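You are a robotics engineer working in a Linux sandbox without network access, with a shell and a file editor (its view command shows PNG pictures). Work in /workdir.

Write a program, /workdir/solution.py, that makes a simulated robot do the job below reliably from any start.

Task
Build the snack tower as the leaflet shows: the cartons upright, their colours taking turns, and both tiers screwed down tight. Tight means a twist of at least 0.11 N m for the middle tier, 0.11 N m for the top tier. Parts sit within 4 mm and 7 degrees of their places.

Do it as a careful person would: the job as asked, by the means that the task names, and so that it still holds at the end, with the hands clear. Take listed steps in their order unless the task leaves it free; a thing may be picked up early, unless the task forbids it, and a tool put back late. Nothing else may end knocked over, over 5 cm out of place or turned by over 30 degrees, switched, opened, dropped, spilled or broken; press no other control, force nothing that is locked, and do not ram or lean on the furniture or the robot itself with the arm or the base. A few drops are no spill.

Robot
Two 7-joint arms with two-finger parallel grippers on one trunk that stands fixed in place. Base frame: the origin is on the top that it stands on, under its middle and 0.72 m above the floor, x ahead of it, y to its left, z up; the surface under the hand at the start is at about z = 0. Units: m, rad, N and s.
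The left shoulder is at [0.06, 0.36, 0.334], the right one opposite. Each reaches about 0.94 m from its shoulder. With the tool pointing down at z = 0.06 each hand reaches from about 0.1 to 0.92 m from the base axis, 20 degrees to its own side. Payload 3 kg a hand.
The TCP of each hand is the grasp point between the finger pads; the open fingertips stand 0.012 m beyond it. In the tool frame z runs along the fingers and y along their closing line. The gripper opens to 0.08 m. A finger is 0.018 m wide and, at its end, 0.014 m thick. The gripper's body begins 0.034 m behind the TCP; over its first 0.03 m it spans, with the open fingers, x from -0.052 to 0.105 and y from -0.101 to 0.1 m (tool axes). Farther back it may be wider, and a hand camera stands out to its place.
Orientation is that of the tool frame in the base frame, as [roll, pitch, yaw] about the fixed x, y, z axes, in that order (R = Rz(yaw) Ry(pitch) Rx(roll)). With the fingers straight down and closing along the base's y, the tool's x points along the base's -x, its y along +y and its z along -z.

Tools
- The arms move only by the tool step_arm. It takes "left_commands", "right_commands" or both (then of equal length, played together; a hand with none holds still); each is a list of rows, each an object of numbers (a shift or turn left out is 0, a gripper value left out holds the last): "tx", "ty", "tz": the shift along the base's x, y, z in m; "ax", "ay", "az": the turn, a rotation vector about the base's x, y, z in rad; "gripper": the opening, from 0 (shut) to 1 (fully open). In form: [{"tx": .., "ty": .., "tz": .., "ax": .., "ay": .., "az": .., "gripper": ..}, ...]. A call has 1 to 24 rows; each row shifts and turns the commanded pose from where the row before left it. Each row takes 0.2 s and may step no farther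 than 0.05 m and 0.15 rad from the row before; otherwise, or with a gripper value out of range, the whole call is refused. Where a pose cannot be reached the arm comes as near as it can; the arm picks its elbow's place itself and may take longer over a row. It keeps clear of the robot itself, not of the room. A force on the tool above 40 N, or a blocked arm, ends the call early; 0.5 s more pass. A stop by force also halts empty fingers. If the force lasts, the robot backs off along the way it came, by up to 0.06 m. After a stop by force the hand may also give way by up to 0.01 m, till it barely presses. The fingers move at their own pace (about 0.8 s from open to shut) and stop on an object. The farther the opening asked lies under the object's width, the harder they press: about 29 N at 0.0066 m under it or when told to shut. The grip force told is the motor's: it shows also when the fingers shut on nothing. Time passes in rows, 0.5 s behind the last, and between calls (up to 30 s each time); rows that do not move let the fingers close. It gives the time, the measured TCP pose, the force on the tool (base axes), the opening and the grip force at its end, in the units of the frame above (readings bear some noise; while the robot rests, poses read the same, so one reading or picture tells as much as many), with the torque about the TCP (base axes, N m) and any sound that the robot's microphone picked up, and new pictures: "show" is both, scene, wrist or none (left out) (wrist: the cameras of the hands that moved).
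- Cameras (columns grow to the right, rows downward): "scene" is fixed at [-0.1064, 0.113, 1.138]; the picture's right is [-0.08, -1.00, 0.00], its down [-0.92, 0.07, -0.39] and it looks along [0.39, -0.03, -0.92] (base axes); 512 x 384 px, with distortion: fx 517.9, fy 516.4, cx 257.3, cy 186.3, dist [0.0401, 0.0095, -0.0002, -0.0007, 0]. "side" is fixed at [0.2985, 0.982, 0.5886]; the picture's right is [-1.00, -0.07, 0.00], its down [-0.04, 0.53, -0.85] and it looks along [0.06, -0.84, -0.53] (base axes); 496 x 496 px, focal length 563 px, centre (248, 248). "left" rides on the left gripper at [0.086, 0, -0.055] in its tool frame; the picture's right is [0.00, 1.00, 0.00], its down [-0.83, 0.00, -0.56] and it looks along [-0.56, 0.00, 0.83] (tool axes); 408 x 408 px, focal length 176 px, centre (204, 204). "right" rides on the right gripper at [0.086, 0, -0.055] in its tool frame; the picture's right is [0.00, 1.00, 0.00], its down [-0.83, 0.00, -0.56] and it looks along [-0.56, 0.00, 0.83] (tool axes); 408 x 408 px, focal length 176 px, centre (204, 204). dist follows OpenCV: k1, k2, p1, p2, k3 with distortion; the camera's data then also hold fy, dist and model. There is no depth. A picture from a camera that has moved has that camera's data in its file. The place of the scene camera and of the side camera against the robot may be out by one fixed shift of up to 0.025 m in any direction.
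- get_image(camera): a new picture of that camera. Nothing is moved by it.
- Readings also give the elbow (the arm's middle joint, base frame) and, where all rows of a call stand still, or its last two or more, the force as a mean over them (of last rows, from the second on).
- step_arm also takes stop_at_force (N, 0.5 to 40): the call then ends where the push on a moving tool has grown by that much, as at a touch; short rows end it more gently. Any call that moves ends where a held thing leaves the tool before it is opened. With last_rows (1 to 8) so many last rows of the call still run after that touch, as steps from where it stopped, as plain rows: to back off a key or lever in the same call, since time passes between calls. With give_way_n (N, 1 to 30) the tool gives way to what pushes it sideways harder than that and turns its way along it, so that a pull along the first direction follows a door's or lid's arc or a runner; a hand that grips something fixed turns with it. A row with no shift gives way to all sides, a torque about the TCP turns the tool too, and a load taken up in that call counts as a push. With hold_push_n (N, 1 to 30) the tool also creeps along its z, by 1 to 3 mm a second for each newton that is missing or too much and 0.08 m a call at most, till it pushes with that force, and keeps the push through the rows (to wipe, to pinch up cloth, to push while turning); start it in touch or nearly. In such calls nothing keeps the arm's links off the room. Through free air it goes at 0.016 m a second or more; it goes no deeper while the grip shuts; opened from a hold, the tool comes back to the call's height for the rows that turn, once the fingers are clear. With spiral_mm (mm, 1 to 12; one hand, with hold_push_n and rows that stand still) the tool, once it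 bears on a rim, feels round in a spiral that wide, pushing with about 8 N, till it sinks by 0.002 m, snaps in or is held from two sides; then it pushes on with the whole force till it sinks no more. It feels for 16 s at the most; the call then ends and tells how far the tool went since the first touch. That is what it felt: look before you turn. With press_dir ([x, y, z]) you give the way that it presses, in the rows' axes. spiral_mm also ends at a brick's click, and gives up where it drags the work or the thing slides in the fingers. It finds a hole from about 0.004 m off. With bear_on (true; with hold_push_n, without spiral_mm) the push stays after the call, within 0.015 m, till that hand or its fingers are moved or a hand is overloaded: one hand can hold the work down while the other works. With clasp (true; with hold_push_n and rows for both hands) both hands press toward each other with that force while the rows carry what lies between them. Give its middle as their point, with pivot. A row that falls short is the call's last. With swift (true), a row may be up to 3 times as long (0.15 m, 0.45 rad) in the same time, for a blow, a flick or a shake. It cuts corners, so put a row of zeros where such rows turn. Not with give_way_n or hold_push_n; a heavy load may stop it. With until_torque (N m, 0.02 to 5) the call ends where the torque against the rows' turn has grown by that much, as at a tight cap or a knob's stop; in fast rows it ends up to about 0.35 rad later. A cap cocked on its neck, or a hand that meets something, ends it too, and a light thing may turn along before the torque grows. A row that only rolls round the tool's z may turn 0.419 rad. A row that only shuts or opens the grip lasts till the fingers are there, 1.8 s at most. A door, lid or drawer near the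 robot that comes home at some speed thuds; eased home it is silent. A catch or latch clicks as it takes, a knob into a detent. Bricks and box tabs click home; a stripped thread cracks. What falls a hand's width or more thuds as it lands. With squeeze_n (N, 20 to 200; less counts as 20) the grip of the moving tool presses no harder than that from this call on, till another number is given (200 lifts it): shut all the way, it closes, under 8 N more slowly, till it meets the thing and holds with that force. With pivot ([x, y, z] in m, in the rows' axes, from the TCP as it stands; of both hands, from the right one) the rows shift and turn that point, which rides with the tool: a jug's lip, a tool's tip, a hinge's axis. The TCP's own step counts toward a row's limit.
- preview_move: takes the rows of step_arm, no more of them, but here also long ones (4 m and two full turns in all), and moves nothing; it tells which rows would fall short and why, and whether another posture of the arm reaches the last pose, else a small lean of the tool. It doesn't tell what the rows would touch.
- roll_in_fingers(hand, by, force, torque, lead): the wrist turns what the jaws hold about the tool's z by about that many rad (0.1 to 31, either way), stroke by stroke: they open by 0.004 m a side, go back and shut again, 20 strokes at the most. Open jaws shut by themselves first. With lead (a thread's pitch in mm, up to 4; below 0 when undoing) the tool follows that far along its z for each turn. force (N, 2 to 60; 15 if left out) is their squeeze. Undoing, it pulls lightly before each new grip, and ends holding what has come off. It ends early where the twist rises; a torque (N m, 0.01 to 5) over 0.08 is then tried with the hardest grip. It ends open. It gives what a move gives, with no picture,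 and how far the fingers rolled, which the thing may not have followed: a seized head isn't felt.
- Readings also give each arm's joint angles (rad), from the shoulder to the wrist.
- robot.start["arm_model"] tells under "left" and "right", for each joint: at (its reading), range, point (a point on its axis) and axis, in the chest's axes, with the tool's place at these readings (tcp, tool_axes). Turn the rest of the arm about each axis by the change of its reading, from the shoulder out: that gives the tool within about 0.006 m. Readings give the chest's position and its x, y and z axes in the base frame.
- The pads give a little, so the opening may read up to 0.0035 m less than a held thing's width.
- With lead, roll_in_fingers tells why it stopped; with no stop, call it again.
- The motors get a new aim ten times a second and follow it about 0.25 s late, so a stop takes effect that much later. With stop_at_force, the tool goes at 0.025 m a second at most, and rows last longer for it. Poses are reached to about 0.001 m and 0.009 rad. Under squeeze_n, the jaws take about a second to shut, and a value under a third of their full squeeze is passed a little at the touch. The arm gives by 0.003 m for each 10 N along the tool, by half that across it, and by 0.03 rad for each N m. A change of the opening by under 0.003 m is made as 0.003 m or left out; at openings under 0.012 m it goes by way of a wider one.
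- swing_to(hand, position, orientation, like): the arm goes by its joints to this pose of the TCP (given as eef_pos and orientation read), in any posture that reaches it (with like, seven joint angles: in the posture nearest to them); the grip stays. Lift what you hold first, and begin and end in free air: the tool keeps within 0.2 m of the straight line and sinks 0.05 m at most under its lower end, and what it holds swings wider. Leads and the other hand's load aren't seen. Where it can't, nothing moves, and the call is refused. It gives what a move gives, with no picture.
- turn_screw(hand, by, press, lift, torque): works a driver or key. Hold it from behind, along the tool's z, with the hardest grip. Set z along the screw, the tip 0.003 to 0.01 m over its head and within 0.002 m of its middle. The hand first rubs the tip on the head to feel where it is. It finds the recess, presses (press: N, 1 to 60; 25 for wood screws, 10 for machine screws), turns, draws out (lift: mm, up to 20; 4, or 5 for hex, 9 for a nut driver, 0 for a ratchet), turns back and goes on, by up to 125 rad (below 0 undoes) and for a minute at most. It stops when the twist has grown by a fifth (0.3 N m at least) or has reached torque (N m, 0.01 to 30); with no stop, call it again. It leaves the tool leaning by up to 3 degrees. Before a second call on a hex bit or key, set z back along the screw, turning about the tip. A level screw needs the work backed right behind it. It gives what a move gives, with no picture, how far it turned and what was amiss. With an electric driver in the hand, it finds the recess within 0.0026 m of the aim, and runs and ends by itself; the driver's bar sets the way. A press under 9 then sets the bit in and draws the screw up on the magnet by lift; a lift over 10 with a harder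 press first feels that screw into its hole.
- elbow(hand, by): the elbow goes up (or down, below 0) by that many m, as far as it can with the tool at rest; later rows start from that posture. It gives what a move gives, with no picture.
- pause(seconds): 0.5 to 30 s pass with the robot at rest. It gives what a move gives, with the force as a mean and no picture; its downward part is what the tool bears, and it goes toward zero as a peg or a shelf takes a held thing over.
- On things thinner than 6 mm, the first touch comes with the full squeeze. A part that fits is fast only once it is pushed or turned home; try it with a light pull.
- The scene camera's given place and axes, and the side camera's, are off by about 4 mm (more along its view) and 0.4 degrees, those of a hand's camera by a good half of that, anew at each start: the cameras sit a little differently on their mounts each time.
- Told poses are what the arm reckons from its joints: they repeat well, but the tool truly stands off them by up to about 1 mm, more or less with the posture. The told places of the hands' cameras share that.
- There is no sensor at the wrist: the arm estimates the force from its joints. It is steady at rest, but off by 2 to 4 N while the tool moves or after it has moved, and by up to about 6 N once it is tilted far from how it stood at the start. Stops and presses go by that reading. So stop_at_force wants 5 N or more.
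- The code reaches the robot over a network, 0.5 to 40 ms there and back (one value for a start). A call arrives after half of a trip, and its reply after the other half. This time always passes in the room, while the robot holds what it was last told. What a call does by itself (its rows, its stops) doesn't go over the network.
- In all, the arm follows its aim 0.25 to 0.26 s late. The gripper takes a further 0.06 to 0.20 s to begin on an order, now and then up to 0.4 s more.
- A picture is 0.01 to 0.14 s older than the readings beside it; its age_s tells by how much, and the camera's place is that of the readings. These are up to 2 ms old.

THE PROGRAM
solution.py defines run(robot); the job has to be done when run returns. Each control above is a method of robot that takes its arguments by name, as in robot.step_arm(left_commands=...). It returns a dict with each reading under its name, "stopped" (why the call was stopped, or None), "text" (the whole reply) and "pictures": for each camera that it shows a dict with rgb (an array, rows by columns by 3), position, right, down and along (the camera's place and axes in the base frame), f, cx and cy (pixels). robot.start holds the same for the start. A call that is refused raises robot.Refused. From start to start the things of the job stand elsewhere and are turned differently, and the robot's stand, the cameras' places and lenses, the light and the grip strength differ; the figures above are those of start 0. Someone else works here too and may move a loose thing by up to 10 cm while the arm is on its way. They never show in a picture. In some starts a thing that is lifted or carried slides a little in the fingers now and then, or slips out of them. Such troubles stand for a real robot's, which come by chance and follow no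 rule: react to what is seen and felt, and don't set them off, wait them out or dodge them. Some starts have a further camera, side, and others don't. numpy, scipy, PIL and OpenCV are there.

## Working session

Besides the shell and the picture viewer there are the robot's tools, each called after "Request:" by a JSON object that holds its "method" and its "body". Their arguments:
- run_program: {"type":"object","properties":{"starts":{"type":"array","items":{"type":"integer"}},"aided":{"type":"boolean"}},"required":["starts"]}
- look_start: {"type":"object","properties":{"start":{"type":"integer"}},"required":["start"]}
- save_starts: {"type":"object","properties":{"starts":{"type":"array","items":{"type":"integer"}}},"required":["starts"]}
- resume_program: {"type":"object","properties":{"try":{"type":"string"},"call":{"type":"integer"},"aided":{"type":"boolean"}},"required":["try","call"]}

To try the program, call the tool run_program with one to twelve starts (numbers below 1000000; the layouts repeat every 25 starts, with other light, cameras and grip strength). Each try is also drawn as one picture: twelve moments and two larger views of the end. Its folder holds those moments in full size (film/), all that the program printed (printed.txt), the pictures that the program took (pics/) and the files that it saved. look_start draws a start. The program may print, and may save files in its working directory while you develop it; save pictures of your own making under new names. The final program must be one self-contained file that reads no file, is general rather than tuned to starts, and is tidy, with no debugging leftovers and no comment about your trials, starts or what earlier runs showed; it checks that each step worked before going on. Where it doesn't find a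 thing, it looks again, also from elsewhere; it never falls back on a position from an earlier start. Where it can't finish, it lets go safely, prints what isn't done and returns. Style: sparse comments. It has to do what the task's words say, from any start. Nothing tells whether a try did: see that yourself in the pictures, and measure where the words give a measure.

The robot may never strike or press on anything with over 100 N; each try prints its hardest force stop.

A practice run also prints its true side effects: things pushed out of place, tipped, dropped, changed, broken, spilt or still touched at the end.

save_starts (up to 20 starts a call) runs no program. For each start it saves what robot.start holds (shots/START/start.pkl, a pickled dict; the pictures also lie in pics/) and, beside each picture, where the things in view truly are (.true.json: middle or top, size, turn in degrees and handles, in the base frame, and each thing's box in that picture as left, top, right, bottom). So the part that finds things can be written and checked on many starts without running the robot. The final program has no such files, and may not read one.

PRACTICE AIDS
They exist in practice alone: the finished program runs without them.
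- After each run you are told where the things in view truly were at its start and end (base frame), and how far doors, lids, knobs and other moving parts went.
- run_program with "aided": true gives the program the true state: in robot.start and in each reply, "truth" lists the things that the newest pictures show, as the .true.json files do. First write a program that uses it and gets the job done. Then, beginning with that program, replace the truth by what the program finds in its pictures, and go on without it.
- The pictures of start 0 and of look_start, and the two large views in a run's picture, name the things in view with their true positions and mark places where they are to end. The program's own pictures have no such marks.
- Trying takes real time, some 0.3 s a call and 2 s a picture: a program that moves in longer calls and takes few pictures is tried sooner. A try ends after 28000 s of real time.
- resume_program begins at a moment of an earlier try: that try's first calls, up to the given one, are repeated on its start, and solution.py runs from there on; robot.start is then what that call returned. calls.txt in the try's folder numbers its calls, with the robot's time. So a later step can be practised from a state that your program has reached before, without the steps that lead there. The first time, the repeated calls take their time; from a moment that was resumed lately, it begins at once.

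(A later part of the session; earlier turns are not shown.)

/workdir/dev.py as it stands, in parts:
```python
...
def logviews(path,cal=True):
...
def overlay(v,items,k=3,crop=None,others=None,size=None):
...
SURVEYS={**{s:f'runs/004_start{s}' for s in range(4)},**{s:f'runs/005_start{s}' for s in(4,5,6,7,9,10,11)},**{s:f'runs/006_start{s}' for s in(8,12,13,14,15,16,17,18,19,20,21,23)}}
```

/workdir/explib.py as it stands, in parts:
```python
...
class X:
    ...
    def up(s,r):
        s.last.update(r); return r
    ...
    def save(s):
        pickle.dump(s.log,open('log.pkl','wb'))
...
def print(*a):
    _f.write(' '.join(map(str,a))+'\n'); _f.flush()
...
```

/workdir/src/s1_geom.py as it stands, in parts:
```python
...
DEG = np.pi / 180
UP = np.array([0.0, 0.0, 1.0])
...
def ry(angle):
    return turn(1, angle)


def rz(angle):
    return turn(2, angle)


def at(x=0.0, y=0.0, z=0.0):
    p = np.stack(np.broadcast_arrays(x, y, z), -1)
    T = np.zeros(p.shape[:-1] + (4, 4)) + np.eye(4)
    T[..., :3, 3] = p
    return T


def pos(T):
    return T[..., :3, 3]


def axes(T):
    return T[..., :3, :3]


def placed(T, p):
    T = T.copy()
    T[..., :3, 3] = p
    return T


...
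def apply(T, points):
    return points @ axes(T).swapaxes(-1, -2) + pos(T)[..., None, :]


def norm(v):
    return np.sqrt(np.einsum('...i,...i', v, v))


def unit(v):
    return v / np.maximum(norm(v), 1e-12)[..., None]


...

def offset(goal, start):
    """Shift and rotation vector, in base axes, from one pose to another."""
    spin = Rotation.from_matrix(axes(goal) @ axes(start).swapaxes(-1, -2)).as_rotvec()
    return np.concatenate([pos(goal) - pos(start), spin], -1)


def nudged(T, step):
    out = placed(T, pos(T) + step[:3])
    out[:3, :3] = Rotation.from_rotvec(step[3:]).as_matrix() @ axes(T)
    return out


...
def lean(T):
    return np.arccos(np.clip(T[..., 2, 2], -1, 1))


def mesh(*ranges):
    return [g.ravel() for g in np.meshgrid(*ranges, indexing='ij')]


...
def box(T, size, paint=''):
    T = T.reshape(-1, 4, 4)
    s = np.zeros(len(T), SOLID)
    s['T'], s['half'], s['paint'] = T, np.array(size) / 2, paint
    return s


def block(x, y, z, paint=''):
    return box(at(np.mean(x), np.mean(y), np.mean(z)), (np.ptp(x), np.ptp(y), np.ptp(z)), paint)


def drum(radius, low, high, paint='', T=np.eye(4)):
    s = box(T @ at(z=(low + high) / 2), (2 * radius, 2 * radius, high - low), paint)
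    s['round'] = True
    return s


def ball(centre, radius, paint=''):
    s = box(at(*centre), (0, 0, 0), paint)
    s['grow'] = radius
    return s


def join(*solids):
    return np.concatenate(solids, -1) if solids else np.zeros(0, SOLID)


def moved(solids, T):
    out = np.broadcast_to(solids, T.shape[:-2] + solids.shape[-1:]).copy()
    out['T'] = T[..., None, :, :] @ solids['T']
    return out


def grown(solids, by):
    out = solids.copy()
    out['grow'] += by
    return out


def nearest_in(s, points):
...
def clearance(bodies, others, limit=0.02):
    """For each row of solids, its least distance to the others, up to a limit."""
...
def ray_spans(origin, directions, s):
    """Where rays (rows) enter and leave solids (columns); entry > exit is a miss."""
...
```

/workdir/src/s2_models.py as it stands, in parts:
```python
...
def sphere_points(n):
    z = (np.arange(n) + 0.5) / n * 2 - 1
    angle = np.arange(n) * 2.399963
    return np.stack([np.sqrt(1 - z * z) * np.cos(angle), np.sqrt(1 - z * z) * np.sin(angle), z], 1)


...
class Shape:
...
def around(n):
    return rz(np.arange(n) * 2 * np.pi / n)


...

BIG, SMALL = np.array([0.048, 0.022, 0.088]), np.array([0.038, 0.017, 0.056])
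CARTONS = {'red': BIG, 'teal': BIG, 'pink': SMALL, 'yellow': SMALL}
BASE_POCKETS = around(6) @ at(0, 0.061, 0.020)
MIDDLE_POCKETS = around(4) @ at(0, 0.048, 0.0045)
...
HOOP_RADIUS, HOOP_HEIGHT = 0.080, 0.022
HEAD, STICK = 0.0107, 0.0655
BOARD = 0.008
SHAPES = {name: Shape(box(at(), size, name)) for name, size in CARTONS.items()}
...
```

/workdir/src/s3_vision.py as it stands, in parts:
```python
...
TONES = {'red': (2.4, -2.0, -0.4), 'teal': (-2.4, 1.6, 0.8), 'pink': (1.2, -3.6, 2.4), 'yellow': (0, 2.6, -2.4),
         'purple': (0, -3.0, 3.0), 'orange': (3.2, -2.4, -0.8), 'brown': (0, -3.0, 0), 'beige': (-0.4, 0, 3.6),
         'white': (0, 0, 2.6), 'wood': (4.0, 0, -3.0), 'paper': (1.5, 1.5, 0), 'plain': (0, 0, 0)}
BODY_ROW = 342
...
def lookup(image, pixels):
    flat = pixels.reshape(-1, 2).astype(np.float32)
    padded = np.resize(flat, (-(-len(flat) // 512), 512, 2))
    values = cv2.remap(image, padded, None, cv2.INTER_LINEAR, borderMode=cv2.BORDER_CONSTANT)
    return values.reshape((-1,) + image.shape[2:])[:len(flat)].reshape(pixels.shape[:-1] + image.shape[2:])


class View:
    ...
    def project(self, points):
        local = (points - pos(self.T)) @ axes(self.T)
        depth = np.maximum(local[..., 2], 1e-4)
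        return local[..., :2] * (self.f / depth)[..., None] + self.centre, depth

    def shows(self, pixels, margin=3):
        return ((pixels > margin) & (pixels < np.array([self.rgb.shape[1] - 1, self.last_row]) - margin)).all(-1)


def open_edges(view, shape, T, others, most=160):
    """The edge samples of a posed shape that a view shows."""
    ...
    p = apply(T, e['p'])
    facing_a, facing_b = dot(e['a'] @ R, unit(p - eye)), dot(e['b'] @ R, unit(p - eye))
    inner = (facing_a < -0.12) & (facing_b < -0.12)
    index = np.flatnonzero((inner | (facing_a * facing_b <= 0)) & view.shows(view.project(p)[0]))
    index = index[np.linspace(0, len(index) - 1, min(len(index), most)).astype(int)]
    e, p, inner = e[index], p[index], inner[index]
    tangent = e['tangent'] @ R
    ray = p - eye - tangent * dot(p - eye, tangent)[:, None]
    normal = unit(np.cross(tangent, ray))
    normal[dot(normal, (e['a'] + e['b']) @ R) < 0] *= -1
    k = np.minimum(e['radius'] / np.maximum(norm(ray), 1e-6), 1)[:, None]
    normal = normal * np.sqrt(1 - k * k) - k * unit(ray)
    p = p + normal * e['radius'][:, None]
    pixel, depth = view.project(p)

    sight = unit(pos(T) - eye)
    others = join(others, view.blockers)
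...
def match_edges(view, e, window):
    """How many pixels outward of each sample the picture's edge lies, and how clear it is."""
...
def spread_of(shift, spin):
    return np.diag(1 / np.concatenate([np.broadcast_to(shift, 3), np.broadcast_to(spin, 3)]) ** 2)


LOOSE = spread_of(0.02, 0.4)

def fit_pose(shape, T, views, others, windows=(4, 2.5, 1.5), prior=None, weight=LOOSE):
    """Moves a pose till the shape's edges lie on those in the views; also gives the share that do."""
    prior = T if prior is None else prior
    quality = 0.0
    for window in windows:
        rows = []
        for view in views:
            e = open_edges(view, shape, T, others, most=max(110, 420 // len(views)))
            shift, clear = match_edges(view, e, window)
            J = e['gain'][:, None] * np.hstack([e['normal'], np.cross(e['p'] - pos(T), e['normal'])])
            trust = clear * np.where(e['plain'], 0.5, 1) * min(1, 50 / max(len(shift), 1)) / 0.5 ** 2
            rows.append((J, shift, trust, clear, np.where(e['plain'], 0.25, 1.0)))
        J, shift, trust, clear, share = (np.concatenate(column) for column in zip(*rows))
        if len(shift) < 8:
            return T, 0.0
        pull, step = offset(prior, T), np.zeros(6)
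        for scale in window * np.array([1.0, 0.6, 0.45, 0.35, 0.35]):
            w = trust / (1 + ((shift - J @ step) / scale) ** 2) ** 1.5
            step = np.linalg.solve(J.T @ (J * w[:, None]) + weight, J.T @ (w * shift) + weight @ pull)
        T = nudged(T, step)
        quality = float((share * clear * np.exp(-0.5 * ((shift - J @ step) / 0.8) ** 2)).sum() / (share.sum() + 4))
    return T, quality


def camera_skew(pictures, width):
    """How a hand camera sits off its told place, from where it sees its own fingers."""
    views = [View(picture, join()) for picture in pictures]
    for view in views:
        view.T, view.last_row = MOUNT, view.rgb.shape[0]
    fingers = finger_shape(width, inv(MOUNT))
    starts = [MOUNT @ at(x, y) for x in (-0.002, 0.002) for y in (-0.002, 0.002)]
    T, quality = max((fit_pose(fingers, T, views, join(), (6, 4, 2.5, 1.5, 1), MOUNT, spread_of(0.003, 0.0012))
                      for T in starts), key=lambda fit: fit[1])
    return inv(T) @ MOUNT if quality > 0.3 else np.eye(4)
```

View /workdir/v/a.png

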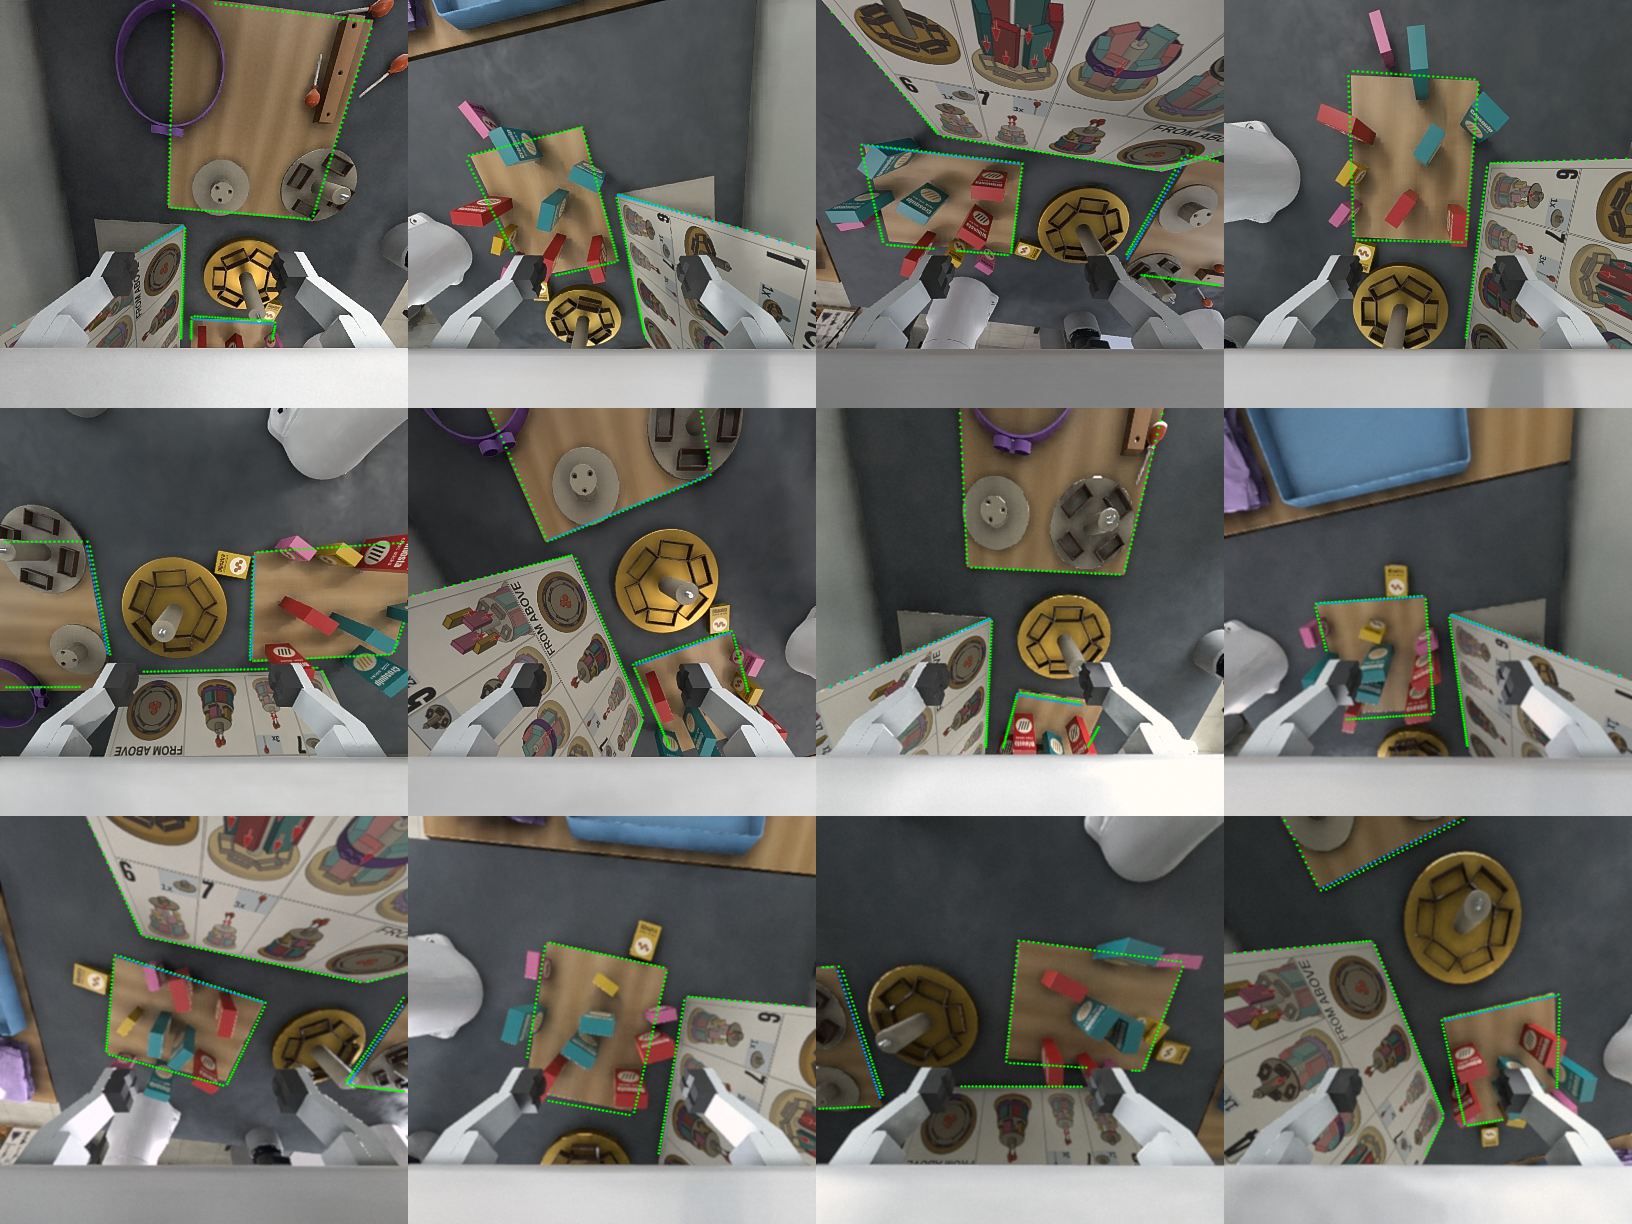

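```bash
cd /workdir
python - <<'E'
s=open('/workdir/src/s3_vision.py').read()
a=s.index('def fit_pose'); b=s.index('def camera_skew')
s=s[:a]+'''def fit_pose(shape, T, views, others, windows=(4, 2.5, 1.5), prior=None, weight=LOOSE):
    """Moves a pose till the shape's edges lie on those in the views; also gives the share that do."""
    prior = T if prior is None else prior
    quality, n = 0.0, 6 + len(views)
    # One more unknown for each view: how much blur and shade swell the outline.
    stiffness = np.eye(n) / 0.2 ** 2
    stiffness[:6, :6] = weight
    for window in windows:
        rows = [(np.zeros((0, n)), [], [], [], [])]
        for view, column in zip(views, np.eye(len(views))):
            e = open_edges(view, shape, T, others, most=max(90, 420 // len(views)))
            shift, clear = match_edges(view, e, window)
            J = e['gain'][:, None] * np.hstack([e['normal'], cross(e['p'] - pos(T), e['normal'])])
            trust = clear * np.where(e['plain'], 0.5, 1) * min(1, 50 / max(len(shift), 1)) / 0.5 ** 2
            rows.append((np.hstack([J, np.outer(e['rim'], column)]), shift, trust, clear, np.where(e['plain'], 0.25, 1)))
        J, shift, trust, clear, share = (np.concatenate(column) for column in zip(*rows))
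        if len(shift) < 8:
            return T, 0.0
        pull, step = np.r_[offset(prior, T), np.zeros(len(views))], np.zeros(n)
        for scale in window * np.array([1.0, 0.6, 0.45, 0.35, 0.35]):
            w = trust / (1 + ((shift - J @ step) / scale) ** 2) ** 1.5
            step = np.linalg.solve(J.T @ (J * w[:, None]) + stiffness, J.T @ (w * shift) + stiffness @ pull)
        T = nudged(T, step[:6])
        quality = float((share * clear * np.exp(-0.5 * ((shift - J @ step) / 0.8) ** 2)).sum() / (share.sum() + 4))
    return T, quality


'''+s[b:]
s=s.replace('np.cross','cross')
open('/workdir/src/s3_vision.py','w').write(s)
s=open('/workdir/src/s1_geom.py').read()
s=s.replace('np.cross','cross').replace('def offset(','''def cross(a, b):
    return a[..., [1, 2, 0]] * b[..., [2, 0, 1]] - a[..., [2, 0, 1]] * b[..., [1, 2, 0]]


def offset(''')
open('/workdir/src/s1_geom.py','w').write(s)
s=open('/workdir/src/s2_models.py').read()
s=s.replace('''

BIG, SMALL =''','''

def hoop_shape():
    shape = Shape(drum(HOOP_RADIUS + 0.0013, 0, HOOP_HEIGHT, 'purple'), step=0.006)
    outer = shape.edges[shape.edges['radius'] == 0]
    inner = outer.copy()
    inner['p'] -= 0.0026 * outer['a']
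    inner['a'] *= -1
    shape.edges = np.concatenate([outer, inner])
    shape.edges['owner'] = np.round(np.arctan2(shape.edges['p'][:, 1], shape.edges['p'][:, 0]) / (15 * DEG)) % 24
    shape.solids = join(box(around(24) @ at(HOOP_RADIUS - 0.0003, 0, HOOP_HEIGHT / 2), (0.002, 0.021, HOOP_HEIGHT), 'purple'),
                        block((-0.024, 0.024), (-0.095, -0.080), (0, HOOP_HEIGHT), 'purple'))
    return shape


BIG, SMALL =''')
s+='''SHAPES['hoop'] = hoop_shape()
SHAPES['carton board'] = Shape(box(at(z=BOARD / 2), (0.22, 0.29, BOARD), 'wood'), step=0.012)
SHAPES['parts board'] = Shape(box(at(z=BOARD / 2), (0.30, 0.33, BOARD), 'wood'), step=0.012)
SHAPES['side table'] = Shape(block((-0.2, 0.2), (0, 0.5), (-0.001, 0), 'wood'), step=0.012)
SHAPES['leaflet'] = Shape(block((0, 0.02), (-0.21, 0.21), (-0.001, 0), 'paper'),
                          box(ry(-60 * DEG) @ at(0.15, 0, -0.001), (0.30, 0.42, 0.002), 'paper'), step=0.01)
TABLE_WIDTH = 1.218
'''
open('/workdir/src/s2_models.py','w').write(s)
E
cat > src/s4_find.py <<'E'


# ---------------------------------------------------------------- finding things

CELL = 0.003
GRID_X, GRID_Y = np.arange(0.0, 0.72, CELL), np.arange(-0.78, 0.80, CELL)
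LEVEL = spread_of((0.02, 0.02, 0.0004), (0.003, 0.003, 0.4))
NEARLY_LEVEL = spread_of((0.02, 0.02, 0.003), (0.04, 0.04, 0.4))
HUES = {'red': (-10, 10, 0.42), 'pink': (-55, -10, 0.25), 'teal': (160, 199, 0.35), 'yellow': (36, 60, 0.57),
        'orange': (9, 28, 0.58)}


class Thing:
    def __init__(self, kind, T, quality=1.0, views=()):
        self.kind, self.shape, self.T, self.quality = kind, SHAPES[kind], T, quality
        self.views = list(views)

    @property
    def solids(self):
        return moved(self.shape.solids, self.T)


def solids_of(things):
    return join(*[thing.solids for thing in things])


def hidden(view, points, solids):
    eye = pos(view.T)
    enter, leave = ray_spans(eye, points - eye, join(solids, view.blockers))
    return ((enter < leave) & (leave > 0) & (enter < 0.99)).any(1)


def best_views(views, point, count, solids=join()):
    """The views that show a point largest."""
    sizes = []
    for view in views:
        pixel, depth = view.project(point[None])
        sizes.append(1 / depth[0] if view.shows(pixel)[0] and not hidden(view, point[None], solids)[0] else 0)
    sizes = np.array(sizes) / [norm(pos(view.T) - point) for view in views]
    return [views[k] for k in np.argsort(-sizes)[:count] if sizes[k] > 0]


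def cover(view, solids):
    """A mask of the pixels that solids take up."""
    mask = np.zeros(view.rgb.shape[:2], np.uint8)
    n = sphere_points(40)
    for s in solids:
        corner = np.sign(n) if not s['round'] else np.c_[unit(n[:, :2]), np.sign(n[:, 2])]
        pixels, depth = view.project(apply(s['T'], corner * s['half'] + n * s['grow'] * 1.06))
        if (depth > 0.02).sum() > 3:
            cv2.fillConvexPoly(mask, cv2.convexHull(np.round(pixels[depth > 0.02]).astype(np.int32)), 1)
    return mask > 0


def unblocked(view):
    mask = ~cover(view, view.blockers)
    mask[BODY_ROW:] = False
    return mask


def on_plane(view, image, z, xs=GRID_X, ys=GRID_Y):
    """A picture laid on a level plane; zero where it doesn't reach."""
    K = np.array([[view.f, 0, view.centre[0]], [0, view.f, view.centre[1]], [0, 0, 1]])
    plane = np.stack([(0, ys[1] - ys[0], 0), (xs[1] - xs[0], 0, 0), (xs[0], ys[0], z) - pos(view.T)], 1)
    flat = cv2.warpPerspective(image, K @ axes(view.T).T @ plane, (len(ys), len(xs)),
                               flags=cv2.INTER_LINEAR | cv2.WARP_INVERSE_MAP)
    x, y = xs[:, None] - view.T[0, 3], ys - view.T[1, 3]
    flat[(x * x + y * y > 0.42 ** 2) | (x * view.T[0, 2] + y * view.T[1, 2] < (view.T[2, 3] - z) * view.T[2, 2])] = 0
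    return flat


def outline_matches(kind, views, others, level, yaws, owners=(0,), count=3):
    """Level poses at which the upper edges of some of a shape's solids show up best."""
    shape = SHAPES[kind]
    e = shape.edges[np.isin(shape.edges['owner'], owners) & ((shape.edges['a'] + shape.edges['b'])[:, 2] > 0.9)]
    e = e[::max(1, len(e) // 48)]
    ways = around(16)[:, :2, 0]
    steps, seen = np.zeros((8, len(GRID_X), len(GRID_Y)), np.float32), 0.7
    for view in views:
        tone = np.log(view.rgb + 10) @ np.float32(TONES[shape.solids['paint'][owners[0]]])
        valid = np.float32(unblocked(view) & ~cover(view, others))
        tone, valid = cv2.split(on_plane(view, np.dstack([tone, valid]), level + e['p'][0, 2]))
        valid = cv2.erode(np.float32(valid > 0.99), np.ones((3, 3)))
        slope = [cv2.Sobel(tone, cv2.CV_32F, 1 - k, k) * valid / 3 for k in (1, 0)]
        steps += np.clip(-np.tensordot(np.float32(ways[:8]), slope, 1), -1, 1)
        seen = seen + valid
    pad = int(shape.radius / CELL) + 2
    steps = np.pad(np.concatenate([steps, -steps]) / seen, ((0, 0), (pad, pad), (pad, pad)))
    scores = np.zeros((len(yaws), len(GRID_X), len(GRID_Y)), np.float32)
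    for score, yaw in zip(scores, yaws):
        cells = np.round(apply(rz(yaw), e['p']) / CELL).astype(int) + pad
        for (i, j, _), k in zip(cells, (apply(rz(yaw), e['a'] + e['b'])[:, :2] @ ways.T).argmax(1)):
            score += steps[k, i:i + len(GRID_X), j:j + len(GRID_Y)]
    poses = []
    for _ in range(count):
        k, i, j = np.unravel_index(scores.argmax(), scores.shape)
        poses.append(at(GRID_X[i], GRID_Y[j], level) @ rz(yaws[k]))
        scores[:, max(i - 5, 0):i + 6, max(j - 5, 0):j + 6] = -1e9
    return poses


def best_fit(kind, poses, views, others, windows=(4, 2.5, 1.5), weight=LOOSE, count=5):
    things = []
    for T in poses:
        near = views if SHAPES[kind].radius > 0.15 else best_views(views, pos(T), count)
        things.append(Thing(kind, *fit_pose(SHAPES[kind], T, near, others, windows, weight=weight), near))
    return max(things, key=lambda thing: thing.quality)


def mean_tone(views, paint, points):
    total, count = 0.0, 1e-6
    for view in views:
        pixels = view.project(points)[0]
        total = total + np.log(lookup(view.rgb, pixels) + 10) @ TONES[paint] * view.shows(pixels)
        count = count + view.shows(pixels)
    return total / count + np.zeros(points.shape[:-1])


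def with_best_heading(thing):
    """The pose turned so that the pockets, holes or bow lie where the views show them."""
    if thing.kind == 'hoop':
        paint, marks = 'purple', np.stack(mesh(np.linspace(-0.021, 0.021, 9), [-0.086, -0.091], [0.011, 0.018]), 1)
    else:
        e, solids = thing.shape.edges, thing.shape.solids
        e = e[(solids['paint'][e['owner']] == 'brown') & ((e['a'] + e['b'])[:, 2] > 0.9)]
        paint, marks = 'brown', e['p'] - 0.001 * (e['a'] + e['b'])
    poses = thing.T @ around(180)
    return poses[mean_tone(thing.views, paint, apply(poses, marks)).mean(1).argmax()]


def find_round(kind, views, others):
    weight = LEVEL if kind == 'base' else NEARLY_LEVEL
    found = []
    for T in outline_matches(kind, views, others, 0 if kind == 'base' else BOARD, [0]):
        thing = Thing(kind, T, views=best_views(views, pos(T), 5))
        for windows in ((4, 2.5), (2.5, 1.5, 1.5)):
            thing = best_fit(kind, [with_best_heading(thing)], views, others, windows, weight)
        found.append(thing)
        if thing.quality > 0.6:
            break
    return max(found, key=lambda thing: thing.quality)


def find_straight(kind, views, others):
    if kind == 'holder':
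        poses = outline_matches(kind, views, others, BOARD, np.arange(-30, 31, 2) * DEG, (1, 2, 3), 8)
        return best_fit(kind, poses, views, others, weight=LEVEL)
    yaws = [0] if kind == 'side table' else np.arange(-21, 22, 1.5) * DEG
    return best_fit(kind, outline_matches(kind, views, others, 0, yaws, count=2), views, others, (9, 5, 2.5), LEVEL)


def paint_masks(view):
    hue, saturation, value = cv2.split(cv2.cvtColor(view.rgb, cv2.COLOR_RGB2HSV))
    return {paint: ((hue - low) % 360 < high - low) & (saturation > least) & (value * saturation > 20)
            for paint, (low, high, least) in HUES.items()}


def paint_volume(paint, views, others):
    """On a grid over the table: positive where all views show this paint, negative where one looks through."""
    heights = np.arange(0, 0.135, CELL)
    images, rough = [], 0
    for view in views:
        masks = paint_masks(view)
        own = cv2.morphologyEx(np.uint8(masks[paint]), cv2.MORPH_CLOSE, np.ones((5, 5)))
        own[cover(view, grown(others[others['paint'] == paint], 0.002))] = 0
        unsure = np.uint8(np.any(list(masks.values()), 0) | cover(view, others[others['paint'] == 'beige']))
        for contour in cv2.findContours(own, cv2.RETR_EXTERNAL, cv2.CHAIN_APPROX_SIMPLE)[0]:
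            cv2.fillPoly(own, [contour], 1)
            cv2.fillConvexPoly(unsure, cv2.convexHull(contour), 1)
        unsure = cv2.morphologyEx(unsure, cv2.MORPH_CLOSE, np.ones((5, 5)))
        own, against = (own > 0) & unblocked(view), (own + unsure == 0) & unblocked(view)
        images.append(np.float32(np.dstack([own, against])))
        rough = rough + np.array([on_plane(view, images[-1], z, GRID_X[::2], GRID_Y[::2]) for z in heights[3::3]])
    likely = np.argwhere((rough[..., 0] > 1.5) & (rough[..., 0] > 2 * rough[..., 1]))[:, 1:] * 2
    if not len(likely):
        return np.zeros((1, 1, 1), np.float32), np.zeros(3)
    low, high = np.maximum(likely.min(0) - 16, 0), likely.max(0) + 16
    xs, ys = GRID_X[low[0]:high[0]], GRID_Y[low[1]:high[1]]
    votes = np.stack([sum(on_plane(view, image, z, xs, ys) for view, image in zip(views, images)) for z in heights], 2)
    volume = np.maximum((votes[..., 0] - 3 * votes[..., 1] - 0.7) / (votes.sum(-1) + 1), -0.6)
    return volume, np.array([xs[0], ys[0], 0])


def in_volume(volume, corner, points):
    cells = np.round((points - corner) / CELL).astype(int)
    inside = ((cells >= 0) & (cells < volume.shape)).all(-1)
    return np.where(inside, volume[tuple(np.moveaxis(cells * inside[..., None], -1, 0))], -0.6)


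def carve(volume, corner, solids):
    cells = np.argwhere(volume > -0.3)
    points = cells * CELL + corner
    for k in range(len(solids)):
        inside = norm(nearest_in(solids[k:k + 1], points) - points) <= solids['grow'][k] + 1e-9
        volume[tuple(cells[inside].T)] = -0.3


def carton_guesses(size, volume, corner, seed, count=4):
    """Poses near a seed at which a box takes in most of the paint."""
    poses = np.array([rz(yaw) @ ry(tip) @ rz(roll) for tip in np.arange(0, 91, 15) * DEG
                      for yaw in np.linspace(0, 2 * np.pi, int(23 * np.sin(tip)) + 1, endpoint=False)
                      for roll in np.arange(0, 180, 15) * DEG if tip < 1.5 or yaw < 3.1])
    grid = np.stack(mesh([-0.4, 0, 0.4], [-0.33, 0.33], [-0.44, -0.15, 0.15, 0.44]), 1) * size
    moves = np.vstack([np.zeros(3), np.eye(3), -np.eye(3)])
    centres = np.tile(seed, (len(poses), 1))
    for stride, keep in ((0.009, 1200), (0.007, 600), (0.005, 300), (0.004, 200), (0.003, 100), (0.002, 100)):
        tried = centres[:, None] + apply(poses, moves * stride * (1, 0.7, 1.4))
        scores = in_volume(volume, corner, tried[:, :, None] + apply(poses, grid)[:, None]).mean(2)
        order = np.argsort(-scores.max(1))[:keep]
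        poses, centres = poses[order], tried[order, scores[order].argmax(1)]
    guesses = []
    for T, score in zip(placed(poses, centres), scores.max(1)[order]):
        if score > 0 and all(np.abs(np.diag(axes(T).T @ axes(G))).min() < 0.93 or norm(pos(T) - pos(G)) > 0.012
                             for G in guesses[:count]):
            guesses.append(T)
    return guesses[:count]


def lollipop_guesses(head, views, count=3):
    """Poses with the stick along the brightest lines that leave a head."""
    yaw, tip = mesh(np.arange(0, 360, 3) * DEG, np.array([0, 40, 55, 63, 70, 76, 82, 89, 96, 104]) * DEG)
    poses = at(*head) @ rz(yaw) @ ry(tip)
    sticks = apply(poses, -np.linspace(0.026, STICK - 0.004, 8)[:, None] * UP)
    scores = np.zeros(len(poses))
    for view in views:
        aside = 0.0045 * unit(cross(poses[:, None, :3, 2], sticks - pos(view.T)))
        left, middle, right = mean_tone([view], 'white', np.stack([sticks - aside, sticks, sticks + aside]))
        scores += np.clip(middle - np.maximum(left, right), 0, 1).mean(1)
    guesses = []
    for _ in range(count):
        guesses.append(poses[scores.argmax()])
        scores[poses[:, :3, 2] @ guesses[-1][:3, 2] > 0.95] = -1
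    return guesses


def find_painted(kind, wanted, views, others):
    """Up to so many cartons or lollipops of a kind, apart from those among the other solids."""
    volume, corner = paint_volume('orange' if kind == 'lollipop' else kind, views, others)
    carve(volume, corner, others[others['paint'] != 'brown'])
    found = []
    for _ in range(wanted + 5):
        smooth = ndimage.uniform_filter(volume, 4 if kind == 'lollipop' else 6, mode='constant')
        if smooth.max() < 0.05 or sum(thing.quality > 0.55 for thing in found) >= wanted:
            break
        seed = np.array(np.unravel_index(smooth.argmax(), smooth.shape)) * CELL + corner - CELL / 2
        if kind == 'lollipop':
            guesses = lollipop_guesses(seed, best_views(views, seed, 5))
        else:
            guesses = carton_guesses(CARTONS[kind], volume, corner, seed)
        taken = ball(seed, 0.018)
        if guesses:
            thing = best_fit(kind, guesses, views, join(others, solids_of(found)), (5, 3, 2))
            if thing.quality > 0.3 and clearance(thing.solids[None], solids_of(found))[0] > -0.004:
                found.append(thing)
                taken = join(ball(seed, 0.008), grown(thing.solids, 0.002))
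        carve(volume, corner, taken)
    return sorted(found, key=lambda thing: -thing.quality)[:wanted]
E
cat > tp.py <<'E'
from dev import *
def perceive(s,verbose=True):
    V=logviews(SURVEYS[s]); things=[]; tm=[]
    for k in ('leaflet','side table','base','hoop','middle','top','holder','parts board','carton board'):
        t0=time.time(); o=solids_of([t for t in things if t.kind!='side table' or 'board' in k])
        things.append((find_round if k in('base','hoop','middle','top') else find_straight)(k,V,o)); tm.append(time.time()-t0)
    for k,n in (('teal',3),('red',3),('pink',2),('yellow',2),('lollipop',3)):
        t0=time.time(); things+=find_painted(k,n,V,solids_of(things)); tm.append(time.time()-t0)
    for t in things[9:]:
        o=solids_of([u for u in things if u is not t]); t.views=best_views(V,pos(t.T),6)
        t.T,t.quality=fit_pose(t.shape,t.T,t.views,o,(2.5,1.5,1.5))
    return V,things,tm
def centre(t): return apply(t.T,np.array([{'base':(0,0,.062),'middle':(0,0,.039),'hoop':(0,-.0066,.011),'lollipop':(0,0,-.0275)}.get(t.kind,(0,0,0))],float))[0]
def check(s,V,things,tm):
    out=[]
    for g in V[-1].log['truth']:
        c=[t for t in things if t.kind in g['name']]
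        if not c: out.append('MISSING '+g['name']); continue
        t=min(c,key=lambda t:norm(centre(t)-g['centre'])); d=norm(centre(t)-g['centre'])*1000; a=min(lean(t.T),np.pi-lean(t.T))/DEG-min(g['tilt'],180-g['tilt'])
        if d>3.5 or abs(a)>3 or t.quality<.5: out.append(f"{t.kind}{g['centre']} d{d:.0f} a{a:.0f} q{t.quality:.2f}")
    print(s,f'{sum(tm):.0f}s',' '.join(f'{t.quality:.2f}'[1:] for t in things[:9]),f'edge {things[1].T[1,3]:.3f}',*out,flush=True)
def sheet(V,things,idx=None,k=1):
    return [overlay(v,[(t.shape,t.T) for t in things],k) for i,v in enumerate(V) if idx is None or i in idx]
if __name__=='__main__':
    for s in [int(a) for a in sys.argv[1:]] or sorted(SURVEYS):
        V,things,tm=perceive(s); check(s,V,things,tm)
        pickle.dump([(t.kind,t.T) for t in things],open(f'/workdir/worlds/{s}.pkl','wb'))
    print(np.round(tm,1)); save('a',grid(sheet(V,things),4))
E
mkdir -p worlds; export OMP_NUM_THREADS=1; time python tp.py 4
```

```text
4 8s .78 .43 .74 .09 .82 .79 .80 .46 .19 edge -0.571 teal[0.187, 0.42, 0.011] d20 a-0 q0.56 teal[0.308, 0.318, 0.052] d25 a5 q0.46 teal[0.333, 0.519, 0.052] d167 a90 q0.56 hoop[0.484, -0.364, 0.019] d159 a1 q0.09
[0.3 0.1 0.2 0.2 0.2 0.2 0.3 0.2 0.2 1.3 1.3 0.7 1.  1.4]
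real	0m9.253s
user	0m8.676s
sys	0m0.358s
```

View /workdir/v/a.png

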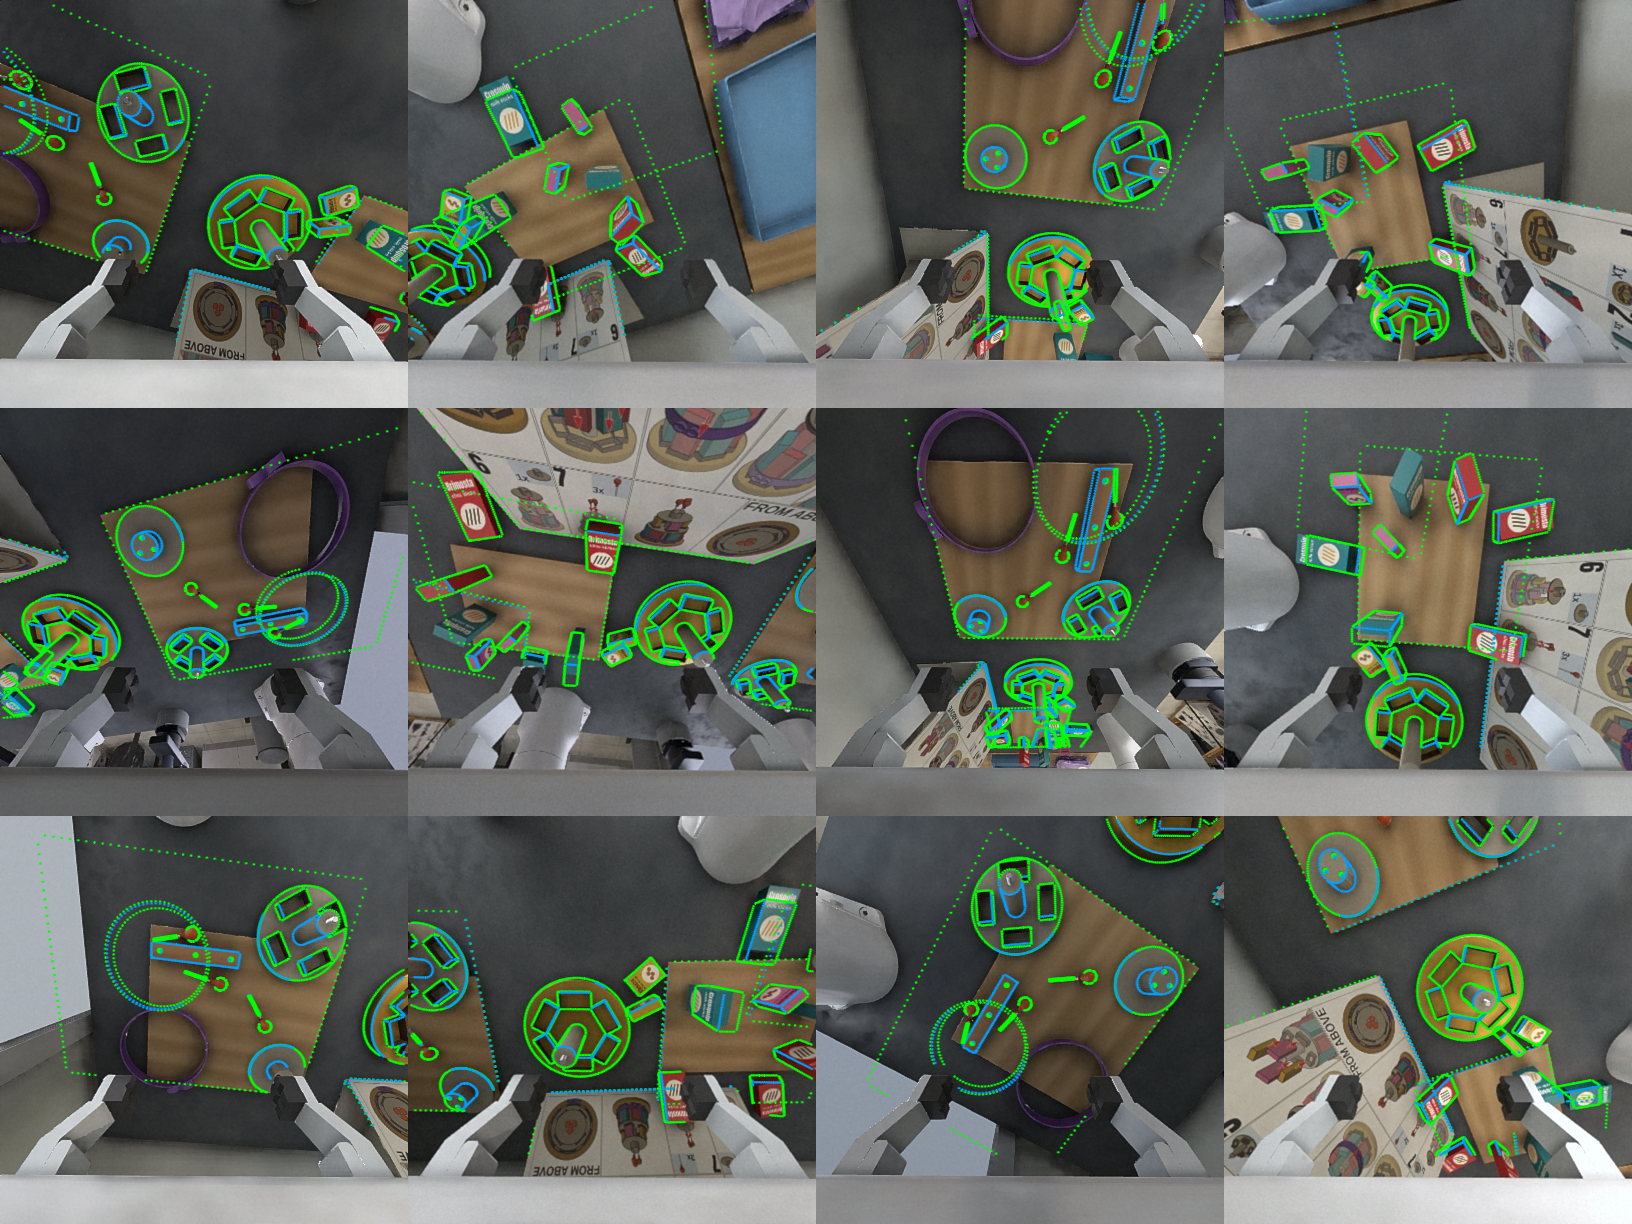

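```bash
cd /workdir && export OMP_NUM_THREADS=1 && python - <<'E'
s=open('/workdir/src/s4_find.py').read()
s=s.replace("""    e = e[::max(1, len(e) // 48)]
""","""    e = e[dot(e['a'], e['p']) > 0] if kind == 'hoop' else e
    e = e[::max(1, len(e) // 48)]
""")
s=s.replace("""0 if kind == 'base' else BOARD, [0]):""","""0 if kind == 'base' else BOARD, [0], range(24 if kind == 'hoop' else 1)):""")
open('/workdir/src/s4_find.py','w').write(s)
s=open('/workdir/src/s2_models.py').read()
s=s.replace("SHAPES['leaflet'] =","SHAPES['side table'].edges = SHAPES['side table'].edges[SHAPES['side table'].edges['p'][:, 1] < 0.001]\nSHAPES['leaflet'] =")
open('/workdir/src/s2_models.py','w').write(s)
s=open('/workdir/tp.py').read()
s=s.replace("('leaflet','side table','base','hoop','middle','top','holder','parts board','carton board')","('leaflet','base','hoop','middle','top','holder','parts board','carton board','side table')").replace("things[1].T","things[8].T").replace("[t for t in things if t.kind!='side table' or 'board' in k]","things")
open('/workdir/tp.py','w').write(s)
E
cat > t2.py <<'E'
from dev import *
C={'red':(255,0,0),'pink':(255,100,255),'teal':(0,255,255),'yellow':(255,255,0),'orange':(0,255,0)}
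ims=[]
for s,i in ((4,3),(4,5),(11,7),(11,8),(10,7),(10,8),(1,9),(1,10),(18,7),(18,8),(7,3),(7,10)):
    v=logviews(SURVEYS[s])[i]; im=v.rgb.clip(0,255).astype(np.uint8)
    for k,m in paint_masks(v).items(): im[m]=C[k]
    ims.append(im[:345])
save('a',grid(ims,4))
E
python t2.py; (python tp.py 0 1 2 3 4 5 6 7 8 9 10 11 > o1.txt &  sed 's/; save(.*//' tp.py > /dev/null; cp v/a.png v/m.png; python tp.py 12 13 14 15 16 17 18 19 20 21 23 > o2.txt; wait); cat o1.txt o2.txt
```

```text
0 9s .91 .80 .79 .83 .90 .85 .89 .69 .82 edge 0.705 teal[0.427, 0.31, 0.052] d35 a1 q0.43
1 10s .85 .68 .70 .71 .83 .80 .77 .54 .77 edge 0.508 teal[0.168, 0.07, 0.024] d19 a-2 q0.52 teal[0.315, 0.093, 0.052] d4 a0 q0.70 yellow[0.408, 0.235, 0.036] d1 a4 q0.54 hoop[0.529, -0.506, 0.019] d4 a1 q0.70 lollipop[0.226, -0.497, 0.012] d4 a-1 q0.78 lollipop[0.315, -0.49, 0.015] d4 a3 q0.76 lollipop[0.226, -0.556, 0.007] d5 a1 q0.77
2 9s .80 .73 .69 .63 .73 .69 .80 .62 .72 edge 0.509 yellow[0.207, 0.108, 0.009] d152 a-89 q0.76 lollipop[0.353, -0.517, 0.015] d7 a-1 q0.82 lollipop[0.155, -0.498, 0.007] d4 a6 q0.83 lollipop[0.216, -0.489, 0.007] d7 a2 q0.83
3 9s .91 .76 .72 .77 .84 .82 .82 .60 .80 edge 0.660 teal[0.226, 0.503, 0.011] d202 a-81 q0.43 teal[0.384, 0.394, 0.052] d15 a9 q0.43
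4 7s .78 .74 .78 .82 .79 .80 .82 .66 .61 edge 0.705 teal[0.187, 0.42, 0.011] d20 a-0 q0.56 teal[0.308, 0.318, 0.052] d25 a5 q0.46 teal[0.333, 0.519, 0.052] d167 a90 q0.56
5 7s .80 .73 .67 .70 .81 .83 .83 .62 .68 edge 0.610 teal[0.416, 0.314, 0.052] d39 a2 q0.45 teal[0.332, 0.336, 0.052] d95 a2 q0.45
6 7s .85 .75 .73 .70 .78 .61 .78 .69 .81 edge 0.510 yellow[0.217, 0.231, 0.009] d15 a-3 q0.40 yellow[0.213, 0.281, 0.009] d16 a-34 q0.38 hoop[0.489, -0.56, 0.017] d15 a-2 q0.73 lollipop[0.323, -0.481, 0.015] d154 a2 q0.82 lollipop[0.346, -0.623, 0.007] d249 a2 q0.82
7 7s .78 .72 .71 .68 .82 .68 .80 .68 .79 edge 0.510 teal[0.413, 0.149, 0.052] d250 a90 q0.53 yellow[0.449, 0.3, 0.036] d2 a5 q0.58 lollipop[0.159, -0.518, 0.007] d8 a-1 q0.67 lollipop[0.324, -0.53, 0.046] d31 a76 q0.59
8 7s .88 .69 .74 .59 .69 .71 .72 .58 .66 edge 0.607 teal[0.334, 0.289, 0.052] d21 a19 q0.41 lollipop[0.276, -0.327, 0.015] d6 a1 q0.73 lollipop[0.359, -0.432, 0.015] d6 a4 q0.65 lollipop[0.327, -0.479, 0.01] d15 a-12 q0.79
9 8s .78 .70 .74 .71 .74 .72 .78 .66 .55 edge 0.608 hoop[0.519, -0.438, 0.019] d5 a1 q0.74 lollipop[0.302, -0.402, 0.012] d4 a1 q0.78 lollipop[0.312, -0.468, 0.01] d4 a-3 q0.88
10 8s .89 .74 .77 .79 .86 .68 .85 .72 .76 edge 0.507 red[0.341, 0.207, 0.052] d13 a4 q0.44 lollipop[0.334, -0.528, 0.015] d119 a-4 q0.79
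11 7s .88 .73 .72 .68 .75 .71 .72 .63 .83 edge 0.608 teal[0.363, 0.242, 0.052] d30 a3 q0.35 lollipop[0.313, -0.453, 0.015] d4 a-0 q0.73 lollipop[0.29, -0.373, 0.015] d2 a8 q0.70 lollipop[0.225, -0.347, 0.012] d4 a0 q0.80
[0.2 0.2 0.1 0.2 0.1 0.2 0.2 0.2 0.2 1.2 1.1 0.9 0.7 1.3]
12 8s .77 .58 .82 .54 .71 .81 .78 .49 .50 edge 0.706 base[0.344, 0.114, 0.062] d4 a0 q0.58 red[0.247, 0.449, 0.052] d5 a1 q0.85 teal[0.345, 0.541, 0.052] d4 a2 q0.60 red[0.427, 0.316, 0.052] d4 a1 q0.75 teal[0.37, 0.43, 0.052] d4 a1 q0.72 teal[0.445, 0.477, 0.052] d4 a1 q0.59 pink[0.279, 0.593, 0.019] d6 a-0 q0.67 yellow[0.247, 0.379, 0.036] d5 a3 q0.65 pink[0.238, 0.311, 0.036] d4 a1 q0.63 yellow[0.261, 0.219, 0.009] d5 a-2 q0.58
13 8s .89 .82 .73 .67 .79 .79 .80 .70 .91 edge 0.704 red[0.345, 0.412, 0.052] d36 a2 q0.46 teal[0.341, 0.269, 0.052] d26 a6 q0.37 lollipop[0.337, -0.324, 0.015] d4 a2 q0.82 lollipop[0.321, -0.393, 0.012] d4 a-2 q0.79
14 7s .84 .80 .81 .79 .83 .81 .91 .61 .66 edge 0.609 teal[0.261, 0.371, 0.052] d39 a8 q0.39 teal[0.367, 0.406, 0.052] d29 a4 q0.43
15 8s .83 .74 .76 .77 .76 .84 .84 .57 .52 edge 0.705 red[0.422, 0.591, 0.011] d20 a-22 q0.31 teal[0.25, 0.507, 0.052] d8 a14 q0.51 teal[0.314, 0.273, 0.052] d31 a1 q0.44
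16 7s .91 .75 .83 .82 .88 .80 .82 .67 .57 edge 0.607 teal[0.389, 0.327, 0.052] d27 a1 q0.50 lollipop[0.242, -0.49, 0.007] d9 a-16 q0.80 lollipop[0.227, -0.395, 0.012] d5 a-1 q0.76
17 7s .84 .62 .73 .69 .86 .78 .88 .63 .71 edge 0.603 teal[0.337, 0.315, 0.052] d26 a2 q0.50
18 7s .84 .69 .45 .69 .78 .76 .83 .62 .80 edge 0.509 teal[0.207, 0.19, 0.015] d31 a-45 q0.36 hoop[0.42, -0.582, 0.018] d3 a-2 q0.45 lollipop[0.225, -0.51, 0.012] d5 a0 q0.81
19 7s .88 .79 .74 .83 .82 .79 .88 .61 .88 edge 0.654 teal[0.436, 0.339, 0.052] d19 a2 q0.41 teal[0.403, 0.42, 0.052] d25 a3 q0.43 yellow[0.24, 0.508, 0.036] d4 a8 q0.68
20 7s .90 .75 .79 .79 .85 .83 .86 .60 .64 edge 0.609
21 10s .87 .80 .71 .66 .76 .74 .78 .65 .84 edge 0.653 lollipop[0.316, -0.37, 0.015] d3 a4 q0.73 lollipop[0.171, -0.398, 0.007] d4 a5 q0.79
23 8s .90 .78 .81 .82 .83 .84 .83 .54 .67 edge 0.708 teal[0.453, 0.542, 0.052] d26 a3 q0.45 red[0.394, 0.613, 0.011] d29 a-14 q0.41 teal[0.444, 0.316, 0.052] d46 a4 q0.37 teal[0.335, 0.312, 0.052] d23 a3 q0.49 pink[0.257, 0.519, 0.036] d2 a3 q0.67
[0.2 0.2 0.1 0.2 0.1 0.3 0.2 0.3 0.2 0.9 1.9 1.  0.7 1.4]
```

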